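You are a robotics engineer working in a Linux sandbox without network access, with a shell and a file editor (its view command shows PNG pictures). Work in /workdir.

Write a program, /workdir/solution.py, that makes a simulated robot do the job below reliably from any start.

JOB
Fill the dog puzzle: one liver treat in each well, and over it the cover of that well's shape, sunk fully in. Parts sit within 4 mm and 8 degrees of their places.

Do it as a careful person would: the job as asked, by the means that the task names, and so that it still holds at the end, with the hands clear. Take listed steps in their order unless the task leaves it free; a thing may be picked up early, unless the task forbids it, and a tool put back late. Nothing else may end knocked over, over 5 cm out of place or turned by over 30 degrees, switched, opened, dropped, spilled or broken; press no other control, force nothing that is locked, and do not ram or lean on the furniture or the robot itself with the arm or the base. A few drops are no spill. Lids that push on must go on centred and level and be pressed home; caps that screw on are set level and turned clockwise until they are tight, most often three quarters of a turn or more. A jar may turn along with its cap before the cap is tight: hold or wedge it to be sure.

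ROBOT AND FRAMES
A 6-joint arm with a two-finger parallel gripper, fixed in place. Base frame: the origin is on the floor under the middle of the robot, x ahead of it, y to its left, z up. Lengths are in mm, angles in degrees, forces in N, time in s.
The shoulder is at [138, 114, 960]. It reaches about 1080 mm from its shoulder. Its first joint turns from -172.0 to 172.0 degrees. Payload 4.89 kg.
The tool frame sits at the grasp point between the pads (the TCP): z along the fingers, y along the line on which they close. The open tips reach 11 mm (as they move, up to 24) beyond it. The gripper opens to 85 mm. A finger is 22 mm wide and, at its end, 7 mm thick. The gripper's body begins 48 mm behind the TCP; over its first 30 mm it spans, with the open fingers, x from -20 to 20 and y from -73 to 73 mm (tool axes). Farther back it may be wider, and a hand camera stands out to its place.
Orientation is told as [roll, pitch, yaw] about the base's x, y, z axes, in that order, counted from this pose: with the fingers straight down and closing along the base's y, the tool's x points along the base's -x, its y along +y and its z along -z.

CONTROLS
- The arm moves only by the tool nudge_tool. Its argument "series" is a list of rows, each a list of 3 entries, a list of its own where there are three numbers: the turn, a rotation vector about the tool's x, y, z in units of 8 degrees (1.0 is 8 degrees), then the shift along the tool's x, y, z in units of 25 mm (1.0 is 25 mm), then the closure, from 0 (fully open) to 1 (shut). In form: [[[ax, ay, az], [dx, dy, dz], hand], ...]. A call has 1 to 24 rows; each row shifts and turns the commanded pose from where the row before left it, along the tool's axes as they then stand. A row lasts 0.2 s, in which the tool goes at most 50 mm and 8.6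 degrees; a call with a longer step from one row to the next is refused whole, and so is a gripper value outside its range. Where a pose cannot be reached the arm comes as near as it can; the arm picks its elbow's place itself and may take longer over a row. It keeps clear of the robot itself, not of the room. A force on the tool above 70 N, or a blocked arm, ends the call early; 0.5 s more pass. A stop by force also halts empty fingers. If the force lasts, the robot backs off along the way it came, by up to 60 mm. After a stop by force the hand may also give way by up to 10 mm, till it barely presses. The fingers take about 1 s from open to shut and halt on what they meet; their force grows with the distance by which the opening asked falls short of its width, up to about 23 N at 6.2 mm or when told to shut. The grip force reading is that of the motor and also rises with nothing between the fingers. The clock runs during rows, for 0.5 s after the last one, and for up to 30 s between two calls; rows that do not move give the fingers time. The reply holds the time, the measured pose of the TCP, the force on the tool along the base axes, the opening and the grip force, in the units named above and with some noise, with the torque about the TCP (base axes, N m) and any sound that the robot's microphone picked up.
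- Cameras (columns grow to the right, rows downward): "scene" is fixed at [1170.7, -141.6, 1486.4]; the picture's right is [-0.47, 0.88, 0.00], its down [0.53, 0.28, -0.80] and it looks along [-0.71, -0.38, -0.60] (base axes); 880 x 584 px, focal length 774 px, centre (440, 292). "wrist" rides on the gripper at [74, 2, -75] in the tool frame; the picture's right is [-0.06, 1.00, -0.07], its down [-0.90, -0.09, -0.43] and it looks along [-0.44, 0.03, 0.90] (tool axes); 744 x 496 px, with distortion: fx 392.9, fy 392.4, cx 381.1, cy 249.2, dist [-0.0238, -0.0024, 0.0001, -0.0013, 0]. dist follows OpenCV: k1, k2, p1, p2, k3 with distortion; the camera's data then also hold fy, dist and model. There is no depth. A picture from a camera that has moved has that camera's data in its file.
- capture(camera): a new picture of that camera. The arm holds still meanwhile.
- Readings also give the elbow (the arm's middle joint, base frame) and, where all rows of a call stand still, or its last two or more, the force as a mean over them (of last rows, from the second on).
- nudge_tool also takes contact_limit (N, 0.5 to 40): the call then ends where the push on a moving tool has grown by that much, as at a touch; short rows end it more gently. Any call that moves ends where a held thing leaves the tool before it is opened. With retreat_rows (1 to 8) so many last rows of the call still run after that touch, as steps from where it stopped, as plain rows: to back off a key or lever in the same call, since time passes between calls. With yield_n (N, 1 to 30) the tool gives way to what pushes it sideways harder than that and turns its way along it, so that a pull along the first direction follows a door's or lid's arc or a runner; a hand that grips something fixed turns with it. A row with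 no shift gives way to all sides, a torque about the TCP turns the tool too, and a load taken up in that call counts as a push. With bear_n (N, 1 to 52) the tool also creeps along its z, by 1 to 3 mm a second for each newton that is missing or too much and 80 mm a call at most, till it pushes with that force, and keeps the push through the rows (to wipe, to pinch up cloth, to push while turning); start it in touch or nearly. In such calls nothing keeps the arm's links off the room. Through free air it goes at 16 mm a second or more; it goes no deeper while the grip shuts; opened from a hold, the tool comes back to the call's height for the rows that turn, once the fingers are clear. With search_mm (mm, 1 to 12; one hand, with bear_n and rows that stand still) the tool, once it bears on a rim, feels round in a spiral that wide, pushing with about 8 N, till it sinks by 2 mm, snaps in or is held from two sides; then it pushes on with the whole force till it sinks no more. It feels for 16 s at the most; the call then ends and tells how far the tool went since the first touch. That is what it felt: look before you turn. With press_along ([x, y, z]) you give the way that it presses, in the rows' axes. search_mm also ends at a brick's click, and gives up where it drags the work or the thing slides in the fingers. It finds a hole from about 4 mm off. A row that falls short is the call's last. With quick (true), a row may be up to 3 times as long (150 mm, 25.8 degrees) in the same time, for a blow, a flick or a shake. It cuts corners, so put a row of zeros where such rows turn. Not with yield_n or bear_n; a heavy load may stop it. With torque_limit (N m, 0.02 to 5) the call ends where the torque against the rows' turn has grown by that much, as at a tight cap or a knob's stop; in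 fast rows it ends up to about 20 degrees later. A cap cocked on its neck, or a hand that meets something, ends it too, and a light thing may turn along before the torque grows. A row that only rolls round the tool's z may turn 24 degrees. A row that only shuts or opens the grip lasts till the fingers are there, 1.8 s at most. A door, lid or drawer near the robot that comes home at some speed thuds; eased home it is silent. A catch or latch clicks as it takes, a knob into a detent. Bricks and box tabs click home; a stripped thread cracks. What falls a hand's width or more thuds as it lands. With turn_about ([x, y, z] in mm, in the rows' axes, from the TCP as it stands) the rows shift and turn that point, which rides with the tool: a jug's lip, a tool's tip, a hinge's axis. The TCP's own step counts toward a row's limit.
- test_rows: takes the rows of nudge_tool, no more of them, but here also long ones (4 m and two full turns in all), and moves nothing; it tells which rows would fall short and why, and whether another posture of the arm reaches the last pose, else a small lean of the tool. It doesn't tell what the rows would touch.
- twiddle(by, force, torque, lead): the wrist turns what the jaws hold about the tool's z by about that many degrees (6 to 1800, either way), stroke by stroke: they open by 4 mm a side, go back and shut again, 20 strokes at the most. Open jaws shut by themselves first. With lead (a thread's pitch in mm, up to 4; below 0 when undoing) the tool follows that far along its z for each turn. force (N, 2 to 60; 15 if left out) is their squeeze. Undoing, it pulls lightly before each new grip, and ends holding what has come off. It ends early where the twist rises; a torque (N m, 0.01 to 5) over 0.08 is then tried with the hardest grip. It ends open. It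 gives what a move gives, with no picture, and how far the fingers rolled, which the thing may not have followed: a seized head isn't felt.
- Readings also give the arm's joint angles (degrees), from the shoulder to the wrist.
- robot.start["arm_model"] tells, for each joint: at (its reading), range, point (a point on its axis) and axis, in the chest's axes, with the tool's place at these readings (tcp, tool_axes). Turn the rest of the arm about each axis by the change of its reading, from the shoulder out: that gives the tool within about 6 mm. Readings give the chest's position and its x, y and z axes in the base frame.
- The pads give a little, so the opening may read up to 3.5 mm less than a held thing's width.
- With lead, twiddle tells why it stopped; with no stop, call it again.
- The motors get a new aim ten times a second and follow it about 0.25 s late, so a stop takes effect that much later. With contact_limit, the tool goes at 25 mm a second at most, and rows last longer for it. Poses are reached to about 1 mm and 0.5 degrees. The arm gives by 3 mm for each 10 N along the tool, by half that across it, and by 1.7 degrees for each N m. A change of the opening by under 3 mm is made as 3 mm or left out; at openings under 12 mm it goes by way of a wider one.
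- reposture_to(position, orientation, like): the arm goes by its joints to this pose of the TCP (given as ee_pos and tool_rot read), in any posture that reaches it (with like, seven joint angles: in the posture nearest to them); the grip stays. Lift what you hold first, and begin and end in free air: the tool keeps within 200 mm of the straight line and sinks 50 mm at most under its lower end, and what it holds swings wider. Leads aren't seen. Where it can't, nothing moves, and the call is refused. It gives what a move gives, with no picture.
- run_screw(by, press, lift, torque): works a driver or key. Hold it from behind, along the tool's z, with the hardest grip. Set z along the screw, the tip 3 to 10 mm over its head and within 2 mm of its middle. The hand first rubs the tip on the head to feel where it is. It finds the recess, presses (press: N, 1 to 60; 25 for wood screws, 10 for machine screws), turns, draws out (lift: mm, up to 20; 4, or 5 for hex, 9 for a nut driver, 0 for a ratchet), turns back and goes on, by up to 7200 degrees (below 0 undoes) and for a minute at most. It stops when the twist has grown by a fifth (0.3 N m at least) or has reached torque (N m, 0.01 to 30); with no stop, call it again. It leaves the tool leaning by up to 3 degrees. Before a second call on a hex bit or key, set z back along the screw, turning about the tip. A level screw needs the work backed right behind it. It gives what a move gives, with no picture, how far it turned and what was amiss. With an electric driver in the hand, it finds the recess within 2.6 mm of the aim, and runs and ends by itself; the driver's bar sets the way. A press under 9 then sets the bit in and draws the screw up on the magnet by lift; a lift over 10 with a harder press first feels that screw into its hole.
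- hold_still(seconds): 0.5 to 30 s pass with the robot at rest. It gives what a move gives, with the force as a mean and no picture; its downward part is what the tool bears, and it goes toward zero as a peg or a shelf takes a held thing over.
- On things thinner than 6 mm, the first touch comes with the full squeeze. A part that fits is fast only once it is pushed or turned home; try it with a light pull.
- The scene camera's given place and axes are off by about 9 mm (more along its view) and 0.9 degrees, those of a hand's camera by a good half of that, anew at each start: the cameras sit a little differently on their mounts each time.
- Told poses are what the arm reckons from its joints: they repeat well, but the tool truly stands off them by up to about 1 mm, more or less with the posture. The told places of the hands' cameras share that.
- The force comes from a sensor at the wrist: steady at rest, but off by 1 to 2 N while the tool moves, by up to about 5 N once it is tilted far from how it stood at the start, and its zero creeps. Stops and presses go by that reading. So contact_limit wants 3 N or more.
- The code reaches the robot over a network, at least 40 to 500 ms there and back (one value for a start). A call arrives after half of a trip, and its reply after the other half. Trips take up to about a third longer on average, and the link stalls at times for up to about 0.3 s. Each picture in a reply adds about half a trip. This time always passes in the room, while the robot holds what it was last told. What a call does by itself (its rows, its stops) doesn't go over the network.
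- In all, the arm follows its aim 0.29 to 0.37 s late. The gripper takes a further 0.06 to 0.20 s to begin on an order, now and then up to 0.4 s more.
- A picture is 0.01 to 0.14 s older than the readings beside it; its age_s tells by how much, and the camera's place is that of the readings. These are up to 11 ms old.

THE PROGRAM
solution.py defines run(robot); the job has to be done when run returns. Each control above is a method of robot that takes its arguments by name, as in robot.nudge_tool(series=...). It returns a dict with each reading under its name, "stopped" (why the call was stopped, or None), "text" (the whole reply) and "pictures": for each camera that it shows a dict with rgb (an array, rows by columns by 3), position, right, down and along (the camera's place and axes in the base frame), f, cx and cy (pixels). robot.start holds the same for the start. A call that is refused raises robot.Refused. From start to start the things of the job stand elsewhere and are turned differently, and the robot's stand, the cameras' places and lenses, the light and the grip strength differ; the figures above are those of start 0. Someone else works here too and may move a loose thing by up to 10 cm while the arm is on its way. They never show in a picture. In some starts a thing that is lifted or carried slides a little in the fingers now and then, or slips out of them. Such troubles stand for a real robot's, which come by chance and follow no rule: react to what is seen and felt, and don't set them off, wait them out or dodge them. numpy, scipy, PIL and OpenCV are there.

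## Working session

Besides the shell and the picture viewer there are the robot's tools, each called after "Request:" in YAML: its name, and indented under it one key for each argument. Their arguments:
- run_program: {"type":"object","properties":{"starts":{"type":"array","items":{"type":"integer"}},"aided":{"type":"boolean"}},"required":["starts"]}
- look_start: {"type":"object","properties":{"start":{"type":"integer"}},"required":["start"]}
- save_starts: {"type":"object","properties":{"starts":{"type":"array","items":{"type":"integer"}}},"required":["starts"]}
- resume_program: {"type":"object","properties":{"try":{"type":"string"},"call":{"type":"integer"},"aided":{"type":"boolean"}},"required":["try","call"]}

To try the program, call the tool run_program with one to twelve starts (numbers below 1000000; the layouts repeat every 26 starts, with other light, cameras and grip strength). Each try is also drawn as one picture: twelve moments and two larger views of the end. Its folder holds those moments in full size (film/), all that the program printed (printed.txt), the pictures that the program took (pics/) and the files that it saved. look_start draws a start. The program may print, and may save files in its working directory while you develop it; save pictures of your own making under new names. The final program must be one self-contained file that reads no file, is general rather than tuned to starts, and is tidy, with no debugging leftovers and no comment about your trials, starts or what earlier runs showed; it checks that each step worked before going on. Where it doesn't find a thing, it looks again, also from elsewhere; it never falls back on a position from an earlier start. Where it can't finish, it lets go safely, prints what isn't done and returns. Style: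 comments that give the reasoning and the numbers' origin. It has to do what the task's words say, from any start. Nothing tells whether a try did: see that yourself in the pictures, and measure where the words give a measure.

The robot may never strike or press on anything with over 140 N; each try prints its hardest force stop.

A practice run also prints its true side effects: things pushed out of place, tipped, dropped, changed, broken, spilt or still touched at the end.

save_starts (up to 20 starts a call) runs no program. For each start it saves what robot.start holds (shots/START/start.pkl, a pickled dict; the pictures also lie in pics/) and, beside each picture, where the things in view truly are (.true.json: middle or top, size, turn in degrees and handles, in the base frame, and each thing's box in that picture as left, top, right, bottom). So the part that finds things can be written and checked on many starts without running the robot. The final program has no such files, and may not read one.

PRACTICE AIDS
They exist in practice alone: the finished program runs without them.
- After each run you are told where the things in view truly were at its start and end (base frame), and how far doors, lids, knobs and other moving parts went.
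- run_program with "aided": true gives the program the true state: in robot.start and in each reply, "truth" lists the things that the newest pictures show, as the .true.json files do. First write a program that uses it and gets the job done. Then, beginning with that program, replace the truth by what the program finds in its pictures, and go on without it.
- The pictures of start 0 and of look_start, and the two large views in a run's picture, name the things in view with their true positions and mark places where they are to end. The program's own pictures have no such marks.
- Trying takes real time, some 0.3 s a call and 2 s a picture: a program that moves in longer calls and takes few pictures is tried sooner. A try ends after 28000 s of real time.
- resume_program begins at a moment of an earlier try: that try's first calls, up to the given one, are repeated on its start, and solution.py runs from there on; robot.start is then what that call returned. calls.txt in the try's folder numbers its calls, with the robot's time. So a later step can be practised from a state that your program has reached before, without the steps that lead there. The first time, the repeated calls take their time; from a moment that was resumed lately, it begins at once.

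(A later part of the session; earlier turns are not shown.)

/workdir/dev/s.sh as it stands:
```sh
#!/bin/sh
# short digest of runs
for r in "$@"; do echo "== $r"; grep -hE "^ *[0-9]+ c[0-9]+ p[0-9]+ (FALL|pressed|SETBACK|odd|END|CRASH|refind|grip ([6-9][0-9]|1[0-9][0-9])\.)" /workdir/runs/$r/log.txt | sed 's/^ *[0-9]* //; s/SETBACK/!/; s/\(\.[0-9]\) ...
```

```bash
cd /workdir && for r in runs/025_*; do dev/s.sh $(basename $r) | grep -E "^(==|drops|sinks)" | xargs; grep -E " (spot|SHOVED|refind|tray)" $r/log.txt | cut -c1-110; done
```

```text
== 025_start53 drops 9.9:dy-1,t0 9.9:dy-4,t0 8.9:dy-20,t0 8.8:dy-11,t0 11.9:dy2,t90 10.5:dy9,t90 sinks 0.4 0.4 0.3 0.6 0.2 0.5
   9 c4 p2 spot 0.07 <1.1 -701.5 803.5 y-59.4 t0.0> <-7.1 -738.1 1151.5 y74.9 t9.9>
  18 c7 p3 spot 0.06 <841.2 -109.2 807.0 y170.0 t0.0> <798.5 45.5 1152.0 y-179.9 t10.3>
  26 c10 p4 spot 0.04 <369.2 -599.9 804.3 y-174.0 t0.0> <297.1 -701.0 1151.0 y89.9 t9.9>
  32 c12 p5 spot 0.07 <646.2 -441.3 805.8 y-170.1 t0.0> <750.2 -267.9 1151.6 y134.8 t10.1>
  36 c14 p6 spot 0.81 <661.3 -582.8 805.5 y-171.1 t0.0> <569.5 -538.5 1151.0 y134.8 t10.1>
  60 c25 p11 tray <664.6 -589.7 806.1 y-171.1 t0.0> 1.00 [0.80 0.84 0.84 0.84 0.83 0.82] <-2.6 5.7 2.7 y0.0 t0
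 187 c97 p37 SHOVED
 197 c103 p40 refind 0.80 <-37.8 84.4 -0.9 y-25.0 t0.0>
 518 c266 p92 SHOVED
 527 c272 p95 refind 0.81 <75.7 -4.6 -0.0 y-0.9 t0.0>
== 025_start63 drops 9.5:dy1,t0 11.6:dy3,t0 9.0:dy-1,t0 14.2:dy4,t0 9.5:dy10,t0 11.4:dy3,t0 sinks -0.9 -0.5 4.3 -0.4 -0.7 5.3 -0.5
   3 c3 p2 spot 0.07 <-123.0 -657.6 804.7 y-105.6 t0.0> <-46.6 -560.4 1113.5 y178.4 t0.1>
  10 c6 p3 spot 0.04 <656.5 -239.8 806.1 y-179.4 t0.0> <728.6 -257.1 1150.2 y150.2 t0.4>
  17 c9 p4 spot 0.06 <-119.9 -662.9 806.7 y-105.6 t0.0> <-14.5 -710.9 1150.6 y75.0 t0.1>
  22 c11 p5 spot 0.70 <444.9 -609.0 805.8 y162.5 t0.0> <559.2 -511.4 1149.7 y119.7 t0.1>
  45 c22 p10 tray <446.9 -609.6 804.4 y162.8 t0.0> 0.93 [0.70 0.73 0.73 0.75 0.74 0.74] <0.3 0.8 2.2 y-0.2 t0.
 163 c94 p36 SHOVED
 172 c100 p39 refind 0.70 <-38.3 83.4 -0.1 y-25.0 t0.0>
1264 c638 p267 SHOVED
1274 c644 p270 refind 0.76 <75.0 -4.0 0.5 y-1.0 t0.0>
```

```bash
cd /workdir && ls && wc -l src/*.py && cat runs/025_start63/log.txt | head -150
```

```text
build.sh
dev
motion0.py
pics
runs
shots
solution.py
src
start0
   58 src/00_head.py
  167 src/10_shapes.py
  295 src/20_vision.py
  142 src/30_bench.py
  207 src/40_find.py
  181 src/50_arm.py
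  268 src/60_plan.py
  466 src/70_job.py
   36 src/90_debug.py
 1820 total
   3 c3 p2 spot 0.07 <-123.0 -657.6 804.7 y-105.6 t0.0> <-46.6 -560.4 1113.5 y178.4 t0.1>
  10 c6 p3 spot 0.04 <656.5 -239.8 806.1 y-179.4 t0.0> <728.6 -257.1 1150.2 y150.2 t0.4>
  17 c9 p4 spot 0.06 <-119.9 -662.9 806.7 y-105.6 t0.0> <-14.5 -710.9 1150.6 y75.0 t0.1>
  22 c11 p5 spot 0.70 <444.9 -609.0 805.8 y162.5 t0.0> <559.2 -511.4 1149.7 y119.7 t0.1>
  45 c22 p10 tray <446.9 -609.6 804.4 y162.8 t0.0> 0.93 [0.70 0.73 0.73 0.75 0.74 0.74] <0.3 0.8 2.2 y-0.2 t0.4>
  63 c35 p16 track 0.73 <0.0 0.2 -0.2 y-0.1 t0.0> [0.19 0.06]
  63 c35 p16 survey False [<451.2 -595.9 773.4 y178.2 t0.0> [254.00 128.00]] [bon 0.63 [-0.20 0.30 -1.70] dy0 t0] [rou 0.60 [0.50 -0.50 -0.90] dy0 t0] [hou 0.58 [0.70 -0.40 0.10] dy-0 t0] [hea 0.58 [-0.00 -0.90 0.90] dy-0 t0] [squ 0.56 [0.90 -0.60 1.10] dy1 t0] [hex 0.54 [0.10 -0.10 -0.20] dy0 t0] [tre 0.64 [0.20 -0.60 1.10] dy2 t0] [tre 0.62 [0.30 -0.20 0.80] dy-0 t0] [tre 0.58 [0.40 -0.60 1.00] dy-0 t0] [tre 0.38 [0.80 -0.10 1.10] dy-3 t0] [tre 0.35 [68.30 225.40 -10.70] dy-11 t0] [tre 0.33 [3.60 -1.90 1.20] dy43 t0]
  77 c37 p17 track 0.78 <0.1 0.1 0.1 y-0.1 t0.0> [0.03 0.00]
  77 c37 p17 pit house 0.40 TRUE [97.40 119.80 -3.60] dy-27 t0
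  79 c39 p18 track 0.80 <-0.0 -0.1 0.1 y0.2 t0.0> [0.01 0.00]
  79 c39 p18 pit heart 0.43 TRUE [30.50 140.70 -3.70] dy-27 t0
  81 c41 p19 track 0.78 <0.1 -0.1 0.3 y0.0 t0.0> [0.02 0.01]
  81 c41 p19 pit bone 0.44 TRUE [-36.20 161.30 -4.00] dy-27 t0
  83 c43 p20 track 0.76 <0.2 -0.2 -0.5 y0.1 t0.0> [0.11 0.00]
  83 c43 p20 pit hexagon 0.40 TRUE [77.10 53.80 -3.60] dy-27 t0
  85 c45 p21 track 0.82 <-0.5 0.4 0.3 y-0.1 t0.0> [0.03 0.00]
  85 c45 p21 pit round 0.43 TRUE [9.80 74.90 -3.80] dy-27 t0
  87 c47 p22 track 0.80 <0.4 0.1 -0.2 y0.0 t0.0> [0.01 0.00]
  87 c47 p22 pit square 0.42 TRUE [-56.50 95.60 -3.60] dy-27 t0
  92 c50 p23 part treat 0.67 0.67 0.75 <560.9 -484.2 773.6 y9.4 t0.0> TRUE [0.10 -0.80 0.90] dy1 t0
  94 c52 p24 part treat 0.68 0.72 0.69 <560.9 -484.5 773.9 y9.4 t0.0> TRUE [0.10 -0.50 0.60] dy1 t0
  94 c52 p24 grip 0.00 14.92 <560.9 -484.5 809.3 y9.4 t0.0> [-55.13 39.60 87.44 127.04 90.00 115.51] 0.00
  98 c53 p24 at [-0.09 0.35 -0.46] [0.13 -0.18 -0.16]
 100 c54 p24 shut 2.68 0.00 [0.30 -0.30 0.20]
 101 c55 p24 shut -0.52 5.00 [0.10 0.00 0.20]
 102 c56 p24 deliver house 2.36 <369.4 -622.1 823.6 y-17.2 t0.0>
 105 c58 p25 held 0.90 [0.07 0.00 0.21] [-0.00 -0.06 0.00] TRUE [0.40 -0.60 0.20] dy0 t0 0.18 14.40
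 105 c58 p25 track 0.77 <-0.0 -0.2 0.1 y-0.2 t0.0> [0.02 0.00]
 105 c58 p25 pit house 0.41 TRUE [-65.60 29.70 98.20] dy0 t0
 108 c60 p26 held 0.84 [0.06 -0.00 0.07] [-0.00 -0.02 0.00] TRUE [0.70 -0.20 0.50] dy-0 t1 0.28 14.40
 108 c60 p26 track 0.77 <0.0 0.1 0.5 y0.1 t0.0> [0.38 0.10]
 111 c61 p26 drop <0.1 0.0 9.5 y-179.6 t0.2>
 112 c62 p26 open 2.28 0.10
 116 c66 p28 track 0.76 <-0.2 -0.0 -0.4 y-0.1 t0.0> [0.09 0.00]
 116 c66 p28 pit house 1.49 TRUE [0.20 -0.20 1.20] dy1 t0
 116 c66 p28 result TRUE [0.20 -0.20 1.20] dy1 t0
 121 c69 p29 part treat 0.60 0.60 0.83 <323.8 -468.0 773.8 y48.7 t0.0> TRUE [0.20 0.00 0.70] dy0 t0
 124 c71 p30 part treat 0.65 0.72 0.86 <323.8 -467.9 774.1 y49.3 t0.0> TRUE [0.20 -0.10 0.40] dy-0 t0
 124 c71 p30 grip 4.57 14.92 <320.8 -465.2 807.0 y-40.7 t0.0> [-75.28 23.03 117.38 140.41 90.00 145.46] 0.00
 129 c72 p30 at [-0.36 0.45 -0.78] [0.09 -0.21 0.14]
 130 c73 p30 shut 1.88 0.00 [0.10 0.30 0.20]
 132 c74 p30 shut -0.52 5.40 [0.30 0.00 0.50]
 133 c75 p30 deliver heart 7.63 <435.4 -646.2 823.3 y72.6 t0.0>
 138 c77 p31 held 0.85 [0.32 0.00 0.39] [-0.00 -0.11 0.00] TRUE [-0.30 0.40 0.80] dy-0 t0 0.34 14.40
 138 c77 p31 track 0.79 <-0.2 -0.0 0.2 y0.3 t0.0> [0.02 0.00]
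 138 c77 p31 pit heart 0.48 TRUE [-66.80 20.80 1.00] dy1 t0
 140 c79 p32 held 0.83 [-0.05 0.00 0.15] [-0.00 -0.05 0.00] TRUE [-0.20 -0.10 0.50] dy-0 t0 0.38 14.40
 140 c79 p32 track 0.79 <-0.2 -0.3 0.1 y-0.0 t0.0> [0.35 0.05]
 144 c80 p32 drop <0.6 0.6 11.6 y0.1 t0.3>
 145 c81 p32 open 2.28 0.10
 148 c85 p34 track 0.79 <0.3 0.2 0.2 y0.0 t0.0> [0.01 0.00]
 148 c85 p34 pit heart 1.84 TRUE [0.30 -0.30 0.80] dy3 t0
 148 c85 p34 result TRUE [0.30 -0.30 0.80] dy3 t0
 152 c88 p35 part treat 0.60 0.60 0.82 <466.8 -501.2 774.1 y47.4 t0.0> TRUE [0.20 -0.80 0.40] dy-1 t0
 154 c90 p36 part treat 0.61 0.63 0.76 <467.0 -501.3 774.2 y135.9 t0.0> TRUE [0.00 -0.70 0.40] dy0 t0
 154 c90 p36 grip 0.00 14.92 <467.0 -501.3 809.5 y45.9 t0.0> [-62.90 34.12 97.47 131.60 90.00 71.19] 0.00
 159 c91 p36 at [-0.07 -0.16 0.38] [0.07 -0.07 0.09]
 160 c92 p36 shut 1.88 0.00 [0.90 0.30 -0.10]
 161 c93 p36 shut -0.52 5.20 [0.70 0.30 0.10]
 163 c94 p36 SHOVED
 163 c94 p36 deliver bone 0.83 <471.8 -556.6 823.4 y97.8 t0.0>
 166 c96 p37 held 0.86 [-0.08 0.00 0.15] [0.00 -0.05 -0.00] TRUE [0.20 -0.40 0.90] dy0 t0 0.24 14.40
 166 c96 p37 track 0.04 <-0.1 0.2 -0.0 y-0.4 t0.0> [0.10 0.10]
 169 c98 p38 held 0.78 [-0.10 0.00 0.11] [0.00 -0.04 -0.00] TRUE [-0.00 -0.20 1.10] dy3 t20 19.89 14.40
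 172 c100 p39 held 0.89 [-0.15 0.00 0.12] [0.00 -0.05 -0.00] TRUE [0.10 0.30 0.70] dy-4 t20 19.77 14.40
 172 c100 p39 refind 0.70 <-38.3 83.4 -0.1 y-25.0 t0.0>
 172 c100 p39 SETBACK the puzzle is not where it was 14.40
 172 c100 p39 park <606.9 -519.0 810.1 y140.0 t0.0>
 183 c103 p39 open 8.18 0.10
 204 c117 p45 track 0.71 <0.5 0.6 -0.2 y-0.1 t0.0> [0.15 0.07]
 204 c117 p45 survey False [<450.8 -595.7 773.8 y178.2 t0.1> [254.00 128.00]] [bon 0.62 [0.40 -0.20 -0.90] dy0 t0] [squ 0.62 [0.40 -0.70 -0.00] dy0 t0] [rou 0.59 [0.90 -0.60 -0.80] dy0 t0] [hou 0.56 [0.90 -0.30 -0.90] dy-1 t0] [hea 0.55 [0.60 -1.00 0.10] dy-0 t0] [hex 0.54 [0.40 -0.70 0.10] dy0 t0] [tre 0.61 [0.80 -0.30 0.90] dy1 t0] [tre 0.42 [1.30 -0.60 0.60] dy1 t0] [tre 0.40 [0.50 -0.60 0.70] dy-1 t0] [tre 0.35 [1.00 -0.60 -14.10] dy-1 t0] [tre 0.33 [84.70 66.60 0.70] dy28 t0]
 218 c119 p46 track 0.77 <-0.2 0.2 0.1 y0.1 t0.0> [0.02 0.00]
 218 c119 p46 pit bone 0.42 TRUE [-66.10 20.40 1.00] dy3 t0
 220 c121 p47 track 0.80 <-0.3 -0.4 -0.2 y-0.1 t0.0> [0.07 0.00]
 220 c121 p47 pit hexagon 0.41 TRUE [-20.30 -66.20 1.10] dy1 t0
 222 c123 p48 track 0.81 <-0.1 0.1 0.0 y0.1 t0.0> [0.00 0.00]
 222 c123 p48 pit round 0.43 TRUE [-20.10 -66.30 1.10] dy3 t0
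 224 c125 p49 track 0.80 <0.4 0.1 -0.0 y0.0 t0.0> [0.01 0.00]
 224 c125 p49 pit square 0.44 TRUE [-86.50 -45.70 1.20] dy3 t0
 229 c128 p50 part treat 0.70 0.70 0.69 <606.5 -518.8 773.8 y49.9 t0.0> TRUE [0.50 -0.20 0.70] dy0 t0
 231 c130 p51 part treat 0.70 0.73 0.68 <606.3 -518.6 774.1 y49.4 t0.0> TRUE [0.70 -0.40 0.40] dy1 t0
 231 c130 p51 grip 0.00 14.92 <606.3 -518.6 809.5 y-130.6 t0.0> [-53.75 46.06 75.19 121.25 90.00 -103.20] 0.00
 236 c131 p51 at [-0.09 -0.62 -0.37] [-0.09 0.21 0.15]
 237 c132 p51 shut 2.68 0.20 [1.00 0.40 0.50]
 238 c133 p51 shut -0.52 5.20 [1.10 0.20 0.70]
 240 c134 p51 deliver bone 3.06 <503.3 -662.7 822.8 y72.8 t0.1>
 246 c137 p52 held 0.89 [0.12 0.00 0.34] [0.00 -0.10 -0.00] TRUE [-0.20 -0.30 0.60] dy0 t10 9.78 14.40
 246 c137 p52 track 0.83 <-0.4 0.1 0.2 y-0.1 t0.0> [0.02 0.00]
 246 c137 p52 pit bone 0.35 TRUE [-66.50 20.40 1.10] dy3 t0
 248 c139 p53 held 0.84 [-0.02 0.00 0.19] [0.00 -0.06 -0.00] TRUE [-0.30 -0.20 0.60] dy0 t0 0.10 14.40
 248 c139 p53 track 0.83 <-0.1 0.0 0.1 y-0.0 t0.0> [0.11 0.02]
 252 c140 p53 drop <-0.8 0.3 9.0 y90.2 t0.3>
 253 c141 p53 open 2.28 0.10
 257 c145 p55 track 0.80 <0.7 0.1 -0.0 y0.0 t0.0> [0.01 0.00]
 257 c145 p55 pit bone 1.68 TRUE [1.20 -0.60 1.00] dy-1 t0
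 257 c145 p55 result TRUE [1.20 -0.60 1.00] dy-1 t0
 264 c150 p57 odd 0.42 0.36 <504.1 -452.4 769.1 y63.9 t45.5>
 264 c150 p57 part treat 0.42 0.48 0.30 <505.6 -449.7 762.0 y62.6 t0.0> TRUE [0.40 -0.30 0.60] dy0 t0
 270 c154 p59 odd 0.42 0.38 <504.3 -452.6 769.2 y62.1 t47.1>
 270 c154 p59 part treat 0.42 0.44 0.33 <505.7 -449.7 762.1 y63.6 t0.0> TRUE [0.30 -0.30 0.50] dy-1 t0
 276 c158 p61 odd 0.42 0.39 <504.2 -452.6 769.3 y62.5 t47.5>
 276 c158 p61 part treat 0.42 0.42 0.31 <505.7 -449.7 762.2 y63.4 t0.0> TRUE [0.30 -0.30 0.30] dy-0 t0
 283 c162 p63 odd 0.42 0.41 <506.2 -448.8 764.9 y62.6 t2.0>
 283 c162 p63 part treat 0.42 0.40 0.30 <505.7 -449.6 762.4 y63.0 t0.0> TRUE [0.30 -0.40 0.10] dy-0 t0
 283 c162 p63 SETBACK the treat is not where it seemed to be 23.10
 296 c166 p65 odd 0.36 0.36 <711.3 -683.7 771.5 y-1.9 t19.2>
 296 c166 p65 part treat 0.36 0.43 0.45 <720.7 -688.8 762.1 y43.5 t0.0> TRUE [0.30 -0.20 0.50] dy-2 t0
 296 c166 p65 SETBACK the treat is not where it seemed to be 23.10
 302 c168 p66 part treat 0.80 0.80 0.45 <437.4 -642.6 778.6 y76.9 t0.0> TRUE [-0.40 -0.40 1.00] dy-1 t0
 311 c172 p68 odd 0.41 0.45 <431.6 -641.6 796.9 y80.4 t24.6>
 311 c172 p68 part treat 0.41 0.23 0.38 <437.3 -642.6 778.3 y75.9 t0.0> TRUE [-0.30 -0.40 1.20] dy0 t0
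 311 c172 p68 SETBACK the treat is not where it seemed to be 23.10
 330 c185 p74 track 0.71 <-0.5 -0.2 -0.1 y-0.1 t0.0> [0.11 0.04]
 330 c185 p74 survey False [<451.3 -595.9 773.9 y178.2 t0.1> [254.00 128.00]] [bon 0.65 [-0.50 0.30 -1.60] dy0 t0] [hou 0.60 [0.50 -0.70 -1.10] dy-0 t0] [rou 0.58 [0.40 -0.60 -1.20] dy0 t0] [squ 0.57 [-0.30 -0.50 0.70] dy0 t0] [hea 0.57 [0.70 -0.50 -1.50] dy-0 t0] [hex 0.57 [0.30 -0.30 -0.00] dy0 t0] [tre 0.43 [0.70 -0.40 0.60] dy0 t0] [tre 0.39 [-0.00 -0.30 0.60] dy-2 t0]
 343 c187 p75 track 0.76 <0.1 -0.3 -0.4 y0.3 t0.0> [0.09 0.00]
 343 c187 p75 pit hexagon 0.39 TRUE [-20.10 -66.10 1.30] dy1 t0
 345 c189 p76 track 0.82 <-0.2 0.5 -0.0 y-0.1 t0.0> [0.01 0.00]
 345 c189 p76 pit round 0.46 TRUE [-20.00 -66.00 1.50] dy3 t0
 347 c191 p77 track 0.80 <0.5 0.1 0.2 y-0.0 t0.0> [0.01 0.00]
 347 c191 p77 pit square 0.39 TRUE [-19.40 -66.40 1.40] dy-1 t0
 356 c196 p79 odd 0.41 0.32 <505.7 -449.9 774.9 y65.4 t10.9>
 356 c196 p79 part treat 0.41 0.41 0.39 <505.5 -449.7 762.0 y63.2 t0.0> TRUE [0.50 -0.30 0.50] dy-0 t0
 356 c196 p79 SETBACK the treat is not where it seemed to be 22.80
 369 c200 p81 odd 0.37 0.33 <711.2 -683.2 772.1 y-3.4 t16.3>
 369 c200 p81 part treat 0.37 0.42 0.42 <720.6 -688.9 762.0 y42.4 t0.0> TRUE [0.40 -0.10 0.50] dy-0 t0
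 369 c200 p81 SETBACK the treat is not where it seemed to be 22.80
 388 c213 p87 track 0.71 <-0.3 -0.3 -0.0 y-0.1 t0.0> [0.20 0.11]
 412 c229 p95 survey True [<451.2 -595.8 773.6 y178.2 t0.1> [254.00 128.00]] [bon 0.62 [0.00 -0.10 -0.90] dy0 t0] [hex 0.58 [0.30 -0.20 -0.40] dy1 t0] [rou 0.57 [0.60 -0.90 0.00] dy0 t0] [hea 0.56 [0.60 -0.70 -0.70] dy-0 t0] [hou 0.55 [0.80 -0.50 -0.10] dy0 t0] [squ 0.55 [-0.00 -0.10 0.50] dy0 t0] [tre 0.37 [0.70 -0.50 0.90] dy-1 t0] [tre 0.35 [-0.20 -0.10 1.00] dy-6 t0]
 432 c231 p96 track 0.77 <0.1 -0.0 -0.1 y0.2 t0.0> [0.04 0.00]
 432 c231 p96 pit hexagon 0.40 TRUE [-20.10 -66.00 1.40] dy1 t0
 434 c233 p97 track 0.82 <0.1 0.1 0.4 y-0.1 t0.0> [0.04 0.00]
 434 c233 p97 pit round 0.48 TRUE [-19.80 -66.20 1.10] dy3 t0
 436 c235 p98 track 0.79 <-0.1 -0.2 0.0 y0.0 t0.0> [0.00 0.00]
 436 c235 p98 pit square 0.42 TRUE [-19.70 -66.70 1.20] dy-1 t0
 445 c240 p100 odd 0.40 0.32 <504.9 -452.0 770.1 y66.8 t10.9>
 445 c240 p100 part treat 0.40 0.40 0.38 <505.6 -449.8 761.7 y65.7 t0.0> TRUE [0.40 -0.20 0.90] dy-3 t0
 445 c240 p100 SETBACK the treat is not where it seemed to be 22.80
 453 c242 p101 part treat 0.56 0.56 0.44 <721.1 -689.0 761.5 y132.3 t0.0> TRUE [-0.10 -0.00 1.00] dy-0 t0
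 453 c242 p101 out 29.80 <696.0 -670.9 850.8 y144.3 t30.0>
 465 c247 p103 odd 0.52 0.33 <718.3 -680.8 771.0 y-5.8 t44.9>
 465 c247 p103 part treat 0.52 0.56 0.52 <721.3 -688.8 761.6 y-137.9 t0.0> TRUE [-0.30 -0.20 1.00] dy-0 t0
 465 c247 p103 out 29.95 <696.1 -670.6 850.8 y144.1 t30.0>
 475 c250 p104 part treat 0.51 0.50 0.41 <721.3 -688.7 761.6 y42.1 t0.0> TRUE [-0.30 -0.30 0.90] dy-0 t0
 475 c250 p104 grip 39.37 14.92 <721.3 -688.7 792.8 y144.1 t30.0> [-56.86 65.93 51.14 145.40 79.68 -18.38] 89.69
 484 c252 p104 at [-0.19 -0.22 0.32] [0.08 -0.18 0.08]
 486 c253 p104 shut 4.68 0.10 [0.00 -0.70 -0.10]
 487 c254 p104 shut -0.52 5.40 [-0.10 -0.50 0.00]
 489 c255 p104 deliver hexagon 18.80 <390.1 -555.9 825.3 y162.8 t29.9>
 492 c257 p105 held 0.85 [0.45 0.10 0.25] [0.00 -0.11 0.00] TRUE [-1.20 0.60 1.20] dy-1 t30 29.94 14.40
 492 c257 p105 track 0.79 <-0.4 -0.2 -0.2 y0.0 t0.0> [0.02 0.00]
```

```bash
cd /workdir && cat src/70_job.py
```

```text
# ----------------------------------------------------------------------------------------------
# The job.
# ----------------------------------------------------------------------------------------------
TABLE_HEIGHT = 760.0    # of a usual table: only a level on which to flatten the first pictures
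SQUEEZE = 2.3           # mm by which a treat is gripped: 4 to 5 N, below the 7 N that dent food
SUNK = 3.5              # mm; after a touch the hand backs off by up to 2.5, and the rim is at 7.8
TRIES = 14              # for each part


class Job:
    def __init__(self, robot):
        self.robot, self.arm = robot, Arm(robot)
        self.home = self.arm.pose
        self.mount = Mount(self.home, robot.start["pictures"]["wrist"])
        self.bench = Bench(self.arm.kinematics.base)
        self.plan = Planner(self.arm, self.bench)
        self.calibrated = False
        self.surveyed = False       # cleared whenever something is not where it was thought to be
        self.held = None            # the part in the fingers, posed in the tool frame
        self.width = None           # its width between the pads
        self.origin = None          # the tool's pose when it took that part

    # ---- Moving and looking

    def rise(self, at_least=0.0):
        """Straight up, and then also inward if the reach asks for it."""
        start = self.arm.aim
        top = self.plan.above(shifted(start, at_least * UP), self.arm.opening, self.held)
        height = top[2, 3] - start[2, 3]
        if height > 4:
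            straight = min(LIFT / height, 0.7)
            self.arm.glide(lambda share: between(shifted(start, share * height * UP),
                                                 shifted(top, (share - 1) * height * UP),
                                                 max(0, share - straight) / (1 - straight)))

    def travel(self, goal):
        self.rise()
        if self.bench.trespass(*self.plan.body(goal, self.arm.opening)) > 15: note("out", self.bench.trespass(*self.plan.body(goal, self.arm.opening)), goal)  #D
        self.arm.glide(self.plan.route(goal, self.held))

    def look(self):
        view = View(self.robot.capture(camera="wrist")["pictures"]["wrist"], self.mount,
                    self.arm.opening)
        if self.held:
            self.follow_held(view)
            view.blank(apply(view.tool, self.held.skin))
        return view

    def look_at(self, target, distance, radius, sight=-UP, **turned):
        """A picture that shows the target and about radius mm round it."""
        goal = self.plan.viewpoint(self.mount, target, distance, radius, sight, self.held, **turned)
        if goal is None:
            raise Setback("there is nowhere to look from")
        self.travel(goal)
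        return self.look()

    def sight(self, left, outward):
        """A line of sight that slants by these slopes, as seen from the robot."""
        away = self.arm.kinematics.outward(self.bench.tray)
        return left * np.cross(UP, away) + outward * away - UP

    # ---- Finding the tray

    def tray_leads(self):
        """Places where the tray may be: by the scene camera, and failing that all along the reach."""
        level = TABLE_HEIGHT + BOARD + TRAY_HEIGHT
        scene = View(self.robot.capture(camera="scene")["pictures"]["scene"])
        middle = toward(apply(scene.camera, 1000 * UP)[None], scene.camera[:3, 3], level)[0]
        base = self.arm.kinematics.base * [1, 1, 0] + level * UP
        ahead = 750 * unit(middle - base)
        return ([T[:3, 3] for _, T, _ in spot_tray(scene, middle, 600, 2)]
                + [base + turn(pan * UP) @ ahead for pan in (0, 25, -25, 50, -50)])

    def find_tray(self):
        """Find and measure the tray, which also serves to calibrate the hand camera."""
        bench = self.bench
        self.mount.true = self.mount.told
        for lead in self.tray_leads():
            bench.tray = pose(lead)
            view = self.look_at(lead, 440, 170, roll=0)
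            for _, T, scale in spot_tray(view, lead, 250, 1):
                bench.tray, bench.scale = calibrate([view], T, scale, (8, 6, 4, 3, 2))
            note("spot", agreement([view], tray_edges, bench.tray, bench.scale), bench.tray, self.arm.pose)  #D
            if agreement([view], tray_edges, bench.tray, bench.scale) > FOUND:
                break
            self.mount.true = self.mount.told
        else:
            raise Setback("the puzzle was not found")
        bench.claim_tray()
        views = [view] + [self.look_at(bench.tray[:3, 3], 280, 100, self.sight(*slant), roll=roll)
                          for roll, slant in ((-75, (0.35, 0)), (-150, (0, 0)), (0, (0, 0.45)),
                                              (75, (-0.35, 0)), (150, (0, -0.1)))]
        T = align_mount(views, bench.tray, bench.scale)
        bench.tray, bench.scale = calibrate(views, T, bench.scale, (10, 8, 6, 4, 3, 2, 2, 2))
        note("tray", bench.tray, bench.scale, [agreement([v], tray_edges, bench.tray, bench.scale) for v in views], inverse(self.mount.told) @ self.mount.true)  #D
        if min(agreement([view], tray_edges, bench.tray, bench.scale) for view in views) < FOUND:
            raise Setback("the views of the puzzle don't agree")
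        keep("cal", mount=vars(self.mount).copy(), tray=bench.tray, scale=bench.scale)  #D
        self.calibrated = True

    def follow_tray(self, views):
        """Refit the tray, so that the arm's small errors at this place drop out."""
        bench = self.bench
        T = refine(views, bench.tray_edges, bench.tray, bench.scale, LEVEL)
        newest = refine(views[-1:], bench.tray_edges, T, bench.scale, LEVEL)
        note("track", agreement(views[-1:], bench.tray_edges, newest, bench.scale, least=0.05), inverse(bench.tray) @ T, gap(T, newest))  #D
        if (agreement(views[-1:], bench.tray_edges, newest, bench.scale, least=0.05) > FOUND
                and gap(T, newest)[0] < 3):
            bench.tray = T
            return
        self.surveyed = False
        views = [self.look_at(bench.tray[:3, 3], 420, 170, self.sight(left, 0)) for left in (0.2, -0.2)]
        guesses = [bench.on_tray(x, y) @ yawed(yaw)
                   for x, y, yaw in product((-75, 0, 75), (-75, 0, 75), range(-45, 46, 3))]
        fits = [refine(views, bench.tray_edges, T, bench.scale, LEVEL, reaches=(8, 6, 4, 3, 2, 1))
                for T in slide(views, bench.tray_edges, guesses, bench.scale, 42, keep=4, step=3.5)]
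        match, T = max(((agreement(views, bench.tray_edges, T, bench.scale), T) for T in fits),
                       key=lambda fit: fit[0])
        note("refind", match, inverse(bench.tray) @ T)  #D
        if match > FOUND:
            bench.tray = T
            bench.claim_tray()
        raise Setback("the puzzle is not where it was")

    # ---- Finding the parts

    def survey(self, wide):
        """Take stock of the loose parts round the tray, and if asked also farther out."""
        bench = self.bench
        self.arm.grip(WIDE)         # out of the middle of the picture
        spots = [(-210, 110), (-210, -120), (0, -160), (210, -120), (210, 110), (0, 100)]
        views = [self.look_at(bench.on_tray(x, y, TRAY_HEIGHT)[:3, 3], 360, 150) for x, y in spots]
        self.follow_tray(views)
        bench.board = find_board(views, bench) or bench.board
        if wide:
            views += [self.look_at(bench.on_tray(x, y, TRAY_HEIGHT)[:3, 3], 360, 150)
                      for x, y in ring(8)[:, :2] * [400, 290]]
        bench.loose = [part for part in find_parts(views, bench)
                       if part.kind != TREAT or not bench.well_of(part)]
        if self.origin is None:     # where a part falls to later on, there need not be room
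            for part in bench.loose:
                if part.match > SURE:
                    bench.claim_part(part)
        note("survey", wide, bench.board, *[(p.kind[:3], p.match, truth(p.kind, p.pose, p.scale)[5:]) for p in bench.loose])  #D
        keep("survey", count=len(views), tray=bench.tray, board=bench.board, covered=set(bench.covered))  #D
        self.surveyed = True

    def look_into(self, well, like=None):
        """Look straight into a well, and note whether it holds a treat."""
        bench = self.bench
        view = self.look_at(bench.on_tray(*WELLS[well])[:3, 3], 185, 33, like=like)
        self.follow_tray([view])
        bench.filled.discard(well)
        if treat_contrast(view, bench.seat(TREAT, well)) > TREAT_SHOWS:
            bench.filled.add(well)
        note("pit", well, treat_contrast(view, bench.seat(TREAT, well)), truth(TREAT, bench.seat(TREAT, well).pose, bench.scale))  #D
        keep("pit", well=well, tray=bench.tray, filled=well in bench.filled)  #D
        return view

    def examine(self, part, views):
        """The part's pose by close-up pictures; one more is taken if they leave a doubt."""
        bench, kind = self.bench, part.kind
        eye, point = views[-1].camera[:3, 3], part.middle
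        usual = stances(kind, eye, point, bench) + [part.pose]
        fit = locate(kind, views, usual, bench)
        doubtful = (fit.match < (SURE if len(views) < 3 else FOUND)
                    or (len(views) == 1 and self.plan.failures_at(part)))
        if doubtful and tint_of(views[-1:], part) > TINTED:
            views.append(self.look_at(point, 200, 50, self.sight(0.45 * (-1) ** len(views), 0.2)))
            fit = locate(kind, views, usual, bench, radius=15)
            odd = locate(kind, views, odd_stances(kind, eye, point, bench), bench, radius=18, step=2)
            note("odd", fit.match, odd.match, odd.pose)  #D
            fit = odd if bench.credit(odd) > bench.credit(fit) + 0.04 else fit
        newest = agreement(views[-1:], edges_of(kind), fit.pose, fit.scale)
        note("part", kind, fit.match, newest, tint_of(views[-1:], fit), fit.pose, truth(kind, fit.pose, fit.scale))  #D
        keep("part", kind=kind, count=len(views), pose=fit.pose, before=part.pose)  #D
        if min(fit.match, newest + 0.08) < FOUND or tint_of(views[-1:], fit) < TINTED:
            self.surveyed &= part.match < SURE
            raise Setback(f"the {kind} is not where it seemed to be")
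        return fit

    def follow_held(self, view):
        """See how the part sits in the fingers."""
        before, fit = self.held, locate_held(view, self.held)
        shift, swing = gap(pose(fit.middle, fit.pose[:3, :3]), pose(before.middle, before.pose[:3, :3]))
        note("held", fit.match, fit.middle - before.middle, turn_of(fit.pose[:3, :3] @ before.pose[:3, :3].T), truth(fit.kind, view.tool @ fit.pose, fit.scale), angle((view.tool @ fit.pose)[:3, 2], UP), self.arm.opening)  #D
        keep("held", kind=fit.kind, before=before.pose, after=fit.pose)  #D
        # Too little shows of a treat to measure more than a small shift; it is better taken anew.
        if fit.kind == TREAT and (fit.match < FOUND or shift > 3 or swing > 10):
            raise Setback("the treat has slid in the fingers")
        # A pale cover fades against the tray; then what was seen before counts for more.
        if fit.match > min(SURE, max(0.85 * before.match, MAYBE + 0.05)):
            self.held = fit

    # ---- Taking and leaving

    def choose(self, kind):
        """The likeliest such part; of the treats first any on the tray, last those hard to get at."""
        bench = self.bench
        if not (self.surveyed and any(part.kind == kind for part in bench.loose)):
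            self.survey(wide=self.surveyed)
            treats = sum(part.kind == TREAT and part.match > SURE for part in bench.loose)
            if kind == TREAT and treats + len(bench.filled) < len(WELLS):
                for well in WELLS:      # one may have fallen into a pit
                    if well not in bench.filled:
                        self.look_into(well)

        def merit(part):
            if kind != TREAT:
                return part.match - 0.002 * bench.trespass(part.middle)
            room = bench.fixed_distance(part.middle + 24 * ring(12)).min() > 0
            bonus = (part.match > SURE) * (0.2 + 0.2 * room + 0.5 * bench.over_tray(part.middle))
            return part.match + bonus - 0.4 * self.plan.failures_at(part)

        return max((part for part in bench.loose if part.kind == kind), key=merit, default=None)

    def pick(self, part, well):
        """Look at the part from close by and lift it. If it can't be got at, it is returned."""
        bench, arm, plan = self.bench, self.arm, self.plan
        self.rise()
        if abs(arm.opening - GRIP * bench.scale - SPARE) > 3:
            arm.grip(GRIP * bench.scale + SPARE)
        bench.loose.remove(part)
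        grip = plan.grasp(part, well)
        views = [self.look_at(part.middle, 190, 45, like=grip and part.pose @ grip.tool)]
        while True:
            part = self.examine(part, views)
            if len(views) > 1 and bench.well_of(part):
                (bench.filled if part.kind == TREAT else bench.covered).add(bench.well_of(part))
                raise Setback(f"the {part.kind} already lies in a well")
            grip = plan.grasp(part, well)
            if grip is None and len(views) == 1:
                views.append(self.look_at(part.middle, 200, 50, self.sight(0.45, 0.2)))
                continue
            if grip is None or len(views) > 6:
                plan.failed.append(pose(part.middle))
                bench.loose.append(part)
                return part
            goal = part.pose @ grip.tool
            top = plan.above(goal @ pose(-STANDOFF * UP), grip.span)
            if len(views) > 1 and np.less(gap(arm.aim, top), (25, 20)).all():
                break
            self.travel(top)
            views.append(self.look())
        note("grip", grip.cost, grip.width, goal, plan.kinematics.joints(goal), plan.risk(goal, grip.span + SPARE))  #D
        try:
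            self.close_on(part, grip)
        except Setback:
            plan.failed.append(goal)
            bench.loose.append(part)
            self.surveyed = False
            raise
        short = apply(inverse(arm.pose), goal[:3, 3]) * [1, 0, 1]       # along the pads
        self.held = Part(part.kind, shifted(grip.held, short), part.scale, match=0)
        self.width, self.origin = grip.width, goal
        self.rise()
        return None

    def make_room(self, part, well):
        """Set the part's nearest neighbour aside, if it is near enough to be in the fingers' way."""
        others = [other for other in self.bench.loose if other is not part and other.match > FOUND]
        other = min(others, key=lambda other: other.distance(part.skin).min(), default=None)
        if other and other.distance(part.skin).min() < 35:
            if self.pick(other, well if other.kind == TREAT else other.kind) is None:
                self.park()

    def close_on(self, part, grip):
        """The fingers come along their own length, so they pass only where there is room for them."""
        arm, goal = self.arm, part.pose @ grip.tool
        if abs(arm.opening - grip.span - SPARE) > 2:
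            arm.grip(grip.span + SPARE)
        if arm.lower(goal, -LIFT * goal[:3, 2]) and gap(arm.pose, goal)[0] > 2:
            raise Setback(f"the fingers met something above the {part.kind}")
        note("at", arm.pose[:3, 3] - goal[:3, 3], turn_of(arm.pose[:3, :3] @ goal[:3, :3].T))  #D
        # A treat is closed on in steps, lest one that lies otherwise than thought be crushed.
        steps = (grip.span + 2.5, grip.width - SQUEEZE, grip.width - SQUEEZE - 3.2)
        for opening in steps if part.kind == TREAT else [0]:
            arm.grip(opening)
            note("shut", arm.opening - grip.width, arm.reading["gripper_force"], arm.reading["ft_force"])  #D
            if arm.gripping:
                break
        if not (arm.gripping and 0.7 * grip.width < arm.opening < 1.08 * grip.width):
            arm.grip(max(arm.opening, grip.span) + SPARE)
            raise Setback(f"the fingers missed the {part.kind}")

    def let_go(self, spare):
        self.arm.grip(self.width + spare)
        note("open", self.arm.opening - self.width, self.arm.reading["gripper_force"])  #D
        if self.arm.opening < self.width + spare / 2:
            self.arm.grip(self.width + spare + 3)
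        self.held = None
        self.rise(at_least=60)

    def park(self):
        """Set the held part down on a free spot of the board, or else where it came from."""
        arm, held = self.arm, self.held
        goal = self.plan.parking(held)
        goal = self.origin if goal is None else goal
        note("park", goal)  #D
        try:
            self.travel(self.plan.above(goal, arm.opening, held))
            # A cover is lowered till it touches; a treat is spared that push.
            arm.lower(shifted(goal, UP * (0.5 if held.kind == TREAT else -4)), LIFT * UP)
        except Setback:
            self.plan.failed.append(goal)
            raise
        part = Part(held.kind, arm.pose @ held.pose, held.scale)
        self.bench.loose.append(part)
        self.surveyed &= angle(part.pose[:3, 2], UP) < 20       # else it tips over to somewhere
        self.let_go(SPARE)

    # ---- Filling a well

    def hover(self, well):
        """Bring the held part over the well; returns the tool's pose for letting it go."""
        cost, goal = self.plan.delivery(self.held, self.width, well)
        note("deliver", well, cost, goal)  #D
        if cost > REGRASP + 5:
            raise Setback("the well can't be reached with this grip")
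        views = [self.look_into(well, like=goal)]
        if (well in self.bench.filled) == (self.held.kind == TREAT):
            self.surveyed = False
            raise Setback("the well is not as it was left")
        self.travel(self.plan.above(goal, self.arm.opening, self.held))
        self.follow_tray([self.look()] + views)
        goal = self.plan.delivery(self.held, self.width, well, near=goal)[1]
        if goal is None:
            raise Setback("the well can't be reached with this grip")
        return goal

    def drop_treat(self, well):
        bench, arm = self.bench, self.arm
        goal = self.hover(well)
        if arm.lower(goal, 16 * UP) and gap(arm.pose, goal)[0] > 2:
            if (arm.pose @ self.held.pose)[2, 3] > bench.on_tray(0, 0, RECESS + 1)[2, 3]:
                raise Setback("the treat met something above its pit")
        note("drop", inverse(bench.seat(TREAT, well).pose) @ arm.pose @ self.held.pose)  #D
        self.let_go(RELEASE)
        self.look()  #D
        self.look_into(well, like=arm.aim)
        note("result", truth(TREAT, bench.seat(TREAT, well).pose, bench.scale))  #D
        keep("after", well=well, tray=bench.tray, kind=TREAT)  #D
        if well not in bench.filled:
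            self.surveyed = False
            raise Setback("the treat is not in its pit")

    def sink_cover(self, well):
        """Lower the cover till it rests on the step, and bear on it if it catches. If it stays
        up, aim anew; the second time it is also rubbed round till it sinks."""
        bench, arm = self.bench, self.arm
        for aids in ([{}], [{}, {"search_mm": 3}]):
            goal = self.hover(well)
            arm.lower(shifted(goal, -5 * UP), 16 * UP, force=5)
            note("sink", inverse(bench.seat(well, well).pose) @ arm.pose @ self.held.pose, arm.reading["ft_force"])  #D
            # One that has slid in the fingers is home early; then only its sinking tells.
            sunk = max(goal[2, 3] + SUNK, arm.pose[2, 3] - 0.7 * RECESS)
            for aid in aids:
                if arm.pose[2, 3] > sunk:
                    arm.press(6, **aid)     # what the grip holds even if one edge takes it all
                    note("pressed", aid, inverse(bench.seat(well, well).pose) @ arm.pose @ self.held.pose, arm.reading["ft_force"])  #D
            if arm.pose[2, 3] < sunk:
                break
        else:
            raise Setback("the cover caught on the rim")
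        bench.covered.add(well)
        self.let_go(SPARE)
        keep("after", well=well, tray=bench.tray, kind=well)  #D
        self.check_covers([well], [self.look()])

    def check_covers(self, wells, views):
        """See that these covers are sunk in; where in doubt, by two close looks from the sides."""
        bench = self.bench

        def cover_in(well, views):
            seat = bench.seat(well, well).pose
            fit = locate(well, views, [seat, shifted(seat, RECESS * UP)], bench, radius=6)
            note("check", well, len(views), fit.match, inverse(seat) @ fit.pose, truth(well, seat, bench.scale))  #D
            return fit.match > FOUND and bench.well_of(fit)

        for well in wells:
            if not cover_in(well, views):
                close = [self.look_at(bench.on_tray(*WELLS[well])[:3, 3], 210, 60, self.sight(left, 0.1))
                         for left in (0.5, -0.5)]
                self.follow_tray(close)
                if not cover_in(well, close):
                    bench.covered.discard(well)
                    self.surveyed = False
                    raise Setback(f"the {well} cover is not sunk in")

    # ---- The whole

    def recover(self):
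        """From any state to an empty hand above the work."""
        if self.held and not self.arm.gripping:
            self.held, self.surveyed = None, False
            self.rise(at_least=60)      # what fell may lie higher than anything did before
        self.rise()
        if self.held:
            self.park()

    def undone(self):
        """The open steps in the leaflet's order: all the treats, then the covers."""
        return ([(TREAT, well) for well in WELLS if well not in self.bench.filled]
                + [(well, well) for well in WELLS if well not in self.bench.covered])

    def step(self, kind, well):
        part = self.choose(kind)
        if (kind, well) not in self.undone():
            return
        if part is None:
            raise Setback(f"no {kind} was found")
        stuck = self.pick(part, well)
        if stuck:
            self.make_room(stuck, well)
            raise Setback(f"the {kind} could not be got at")
        if kind == TREAT:
            self.drop_treat(well)
        else:
            self.sink_cover(well)

    def work(self):
        """Do the first open step, again and again; a last look decides whether all is done."""
        bench, tries = self.bench, Counter()
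        while tries["puzzle"] < 4 and tries["last look"] < 4:
            steps = [(kind, well) for kind, well in self.undone()
                     if tries[kind, well] < TRIES and (kind == TREAT or well in bench.filled)]
            steps.sort(key=lambda step: tries[step] // (TRIES // 2))    # what is stubborn can wait
            step = "puzzle" if not self.calibrated else steps[0] if steps else "last look"
            tries[step] += 1
            try:
                if step == "puzzle":
                    self.find_tray()
                    continue
                self.recover()
                if steps:
                    self.step(*step)
                    continue
                views = [self.look_at(bench.tray[:3, 3], 290, 110, self.sight(left, 0.1))
                         for left in (0.4, -0.4)]
                self.follow_tray(views)
                self.check_covers(sorted(bench.covered), views)
                return
            except Setback as setback:
                print(f"Setback: {setback}.")
                note("SETBACK", str(setback), self.arm.opening)  #D

    def withdraw(self):
        for _ in range(3):
            try:
                self.recover()
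                self.travel(self.home)
                return
            except Setback as setback:
                print(f"Setback: {setback}.")


def run(robot):
    job = Job(robot)
    job.work()
    job.withdraw()
    for kind, well in job.undone():
        print(f"Not done: the {'treat' if kind == TREAT else 'cover'} of the {well} well.")
    if not job.undone():
        print("Done: each well holds a treat and is closed by its cover.")
```

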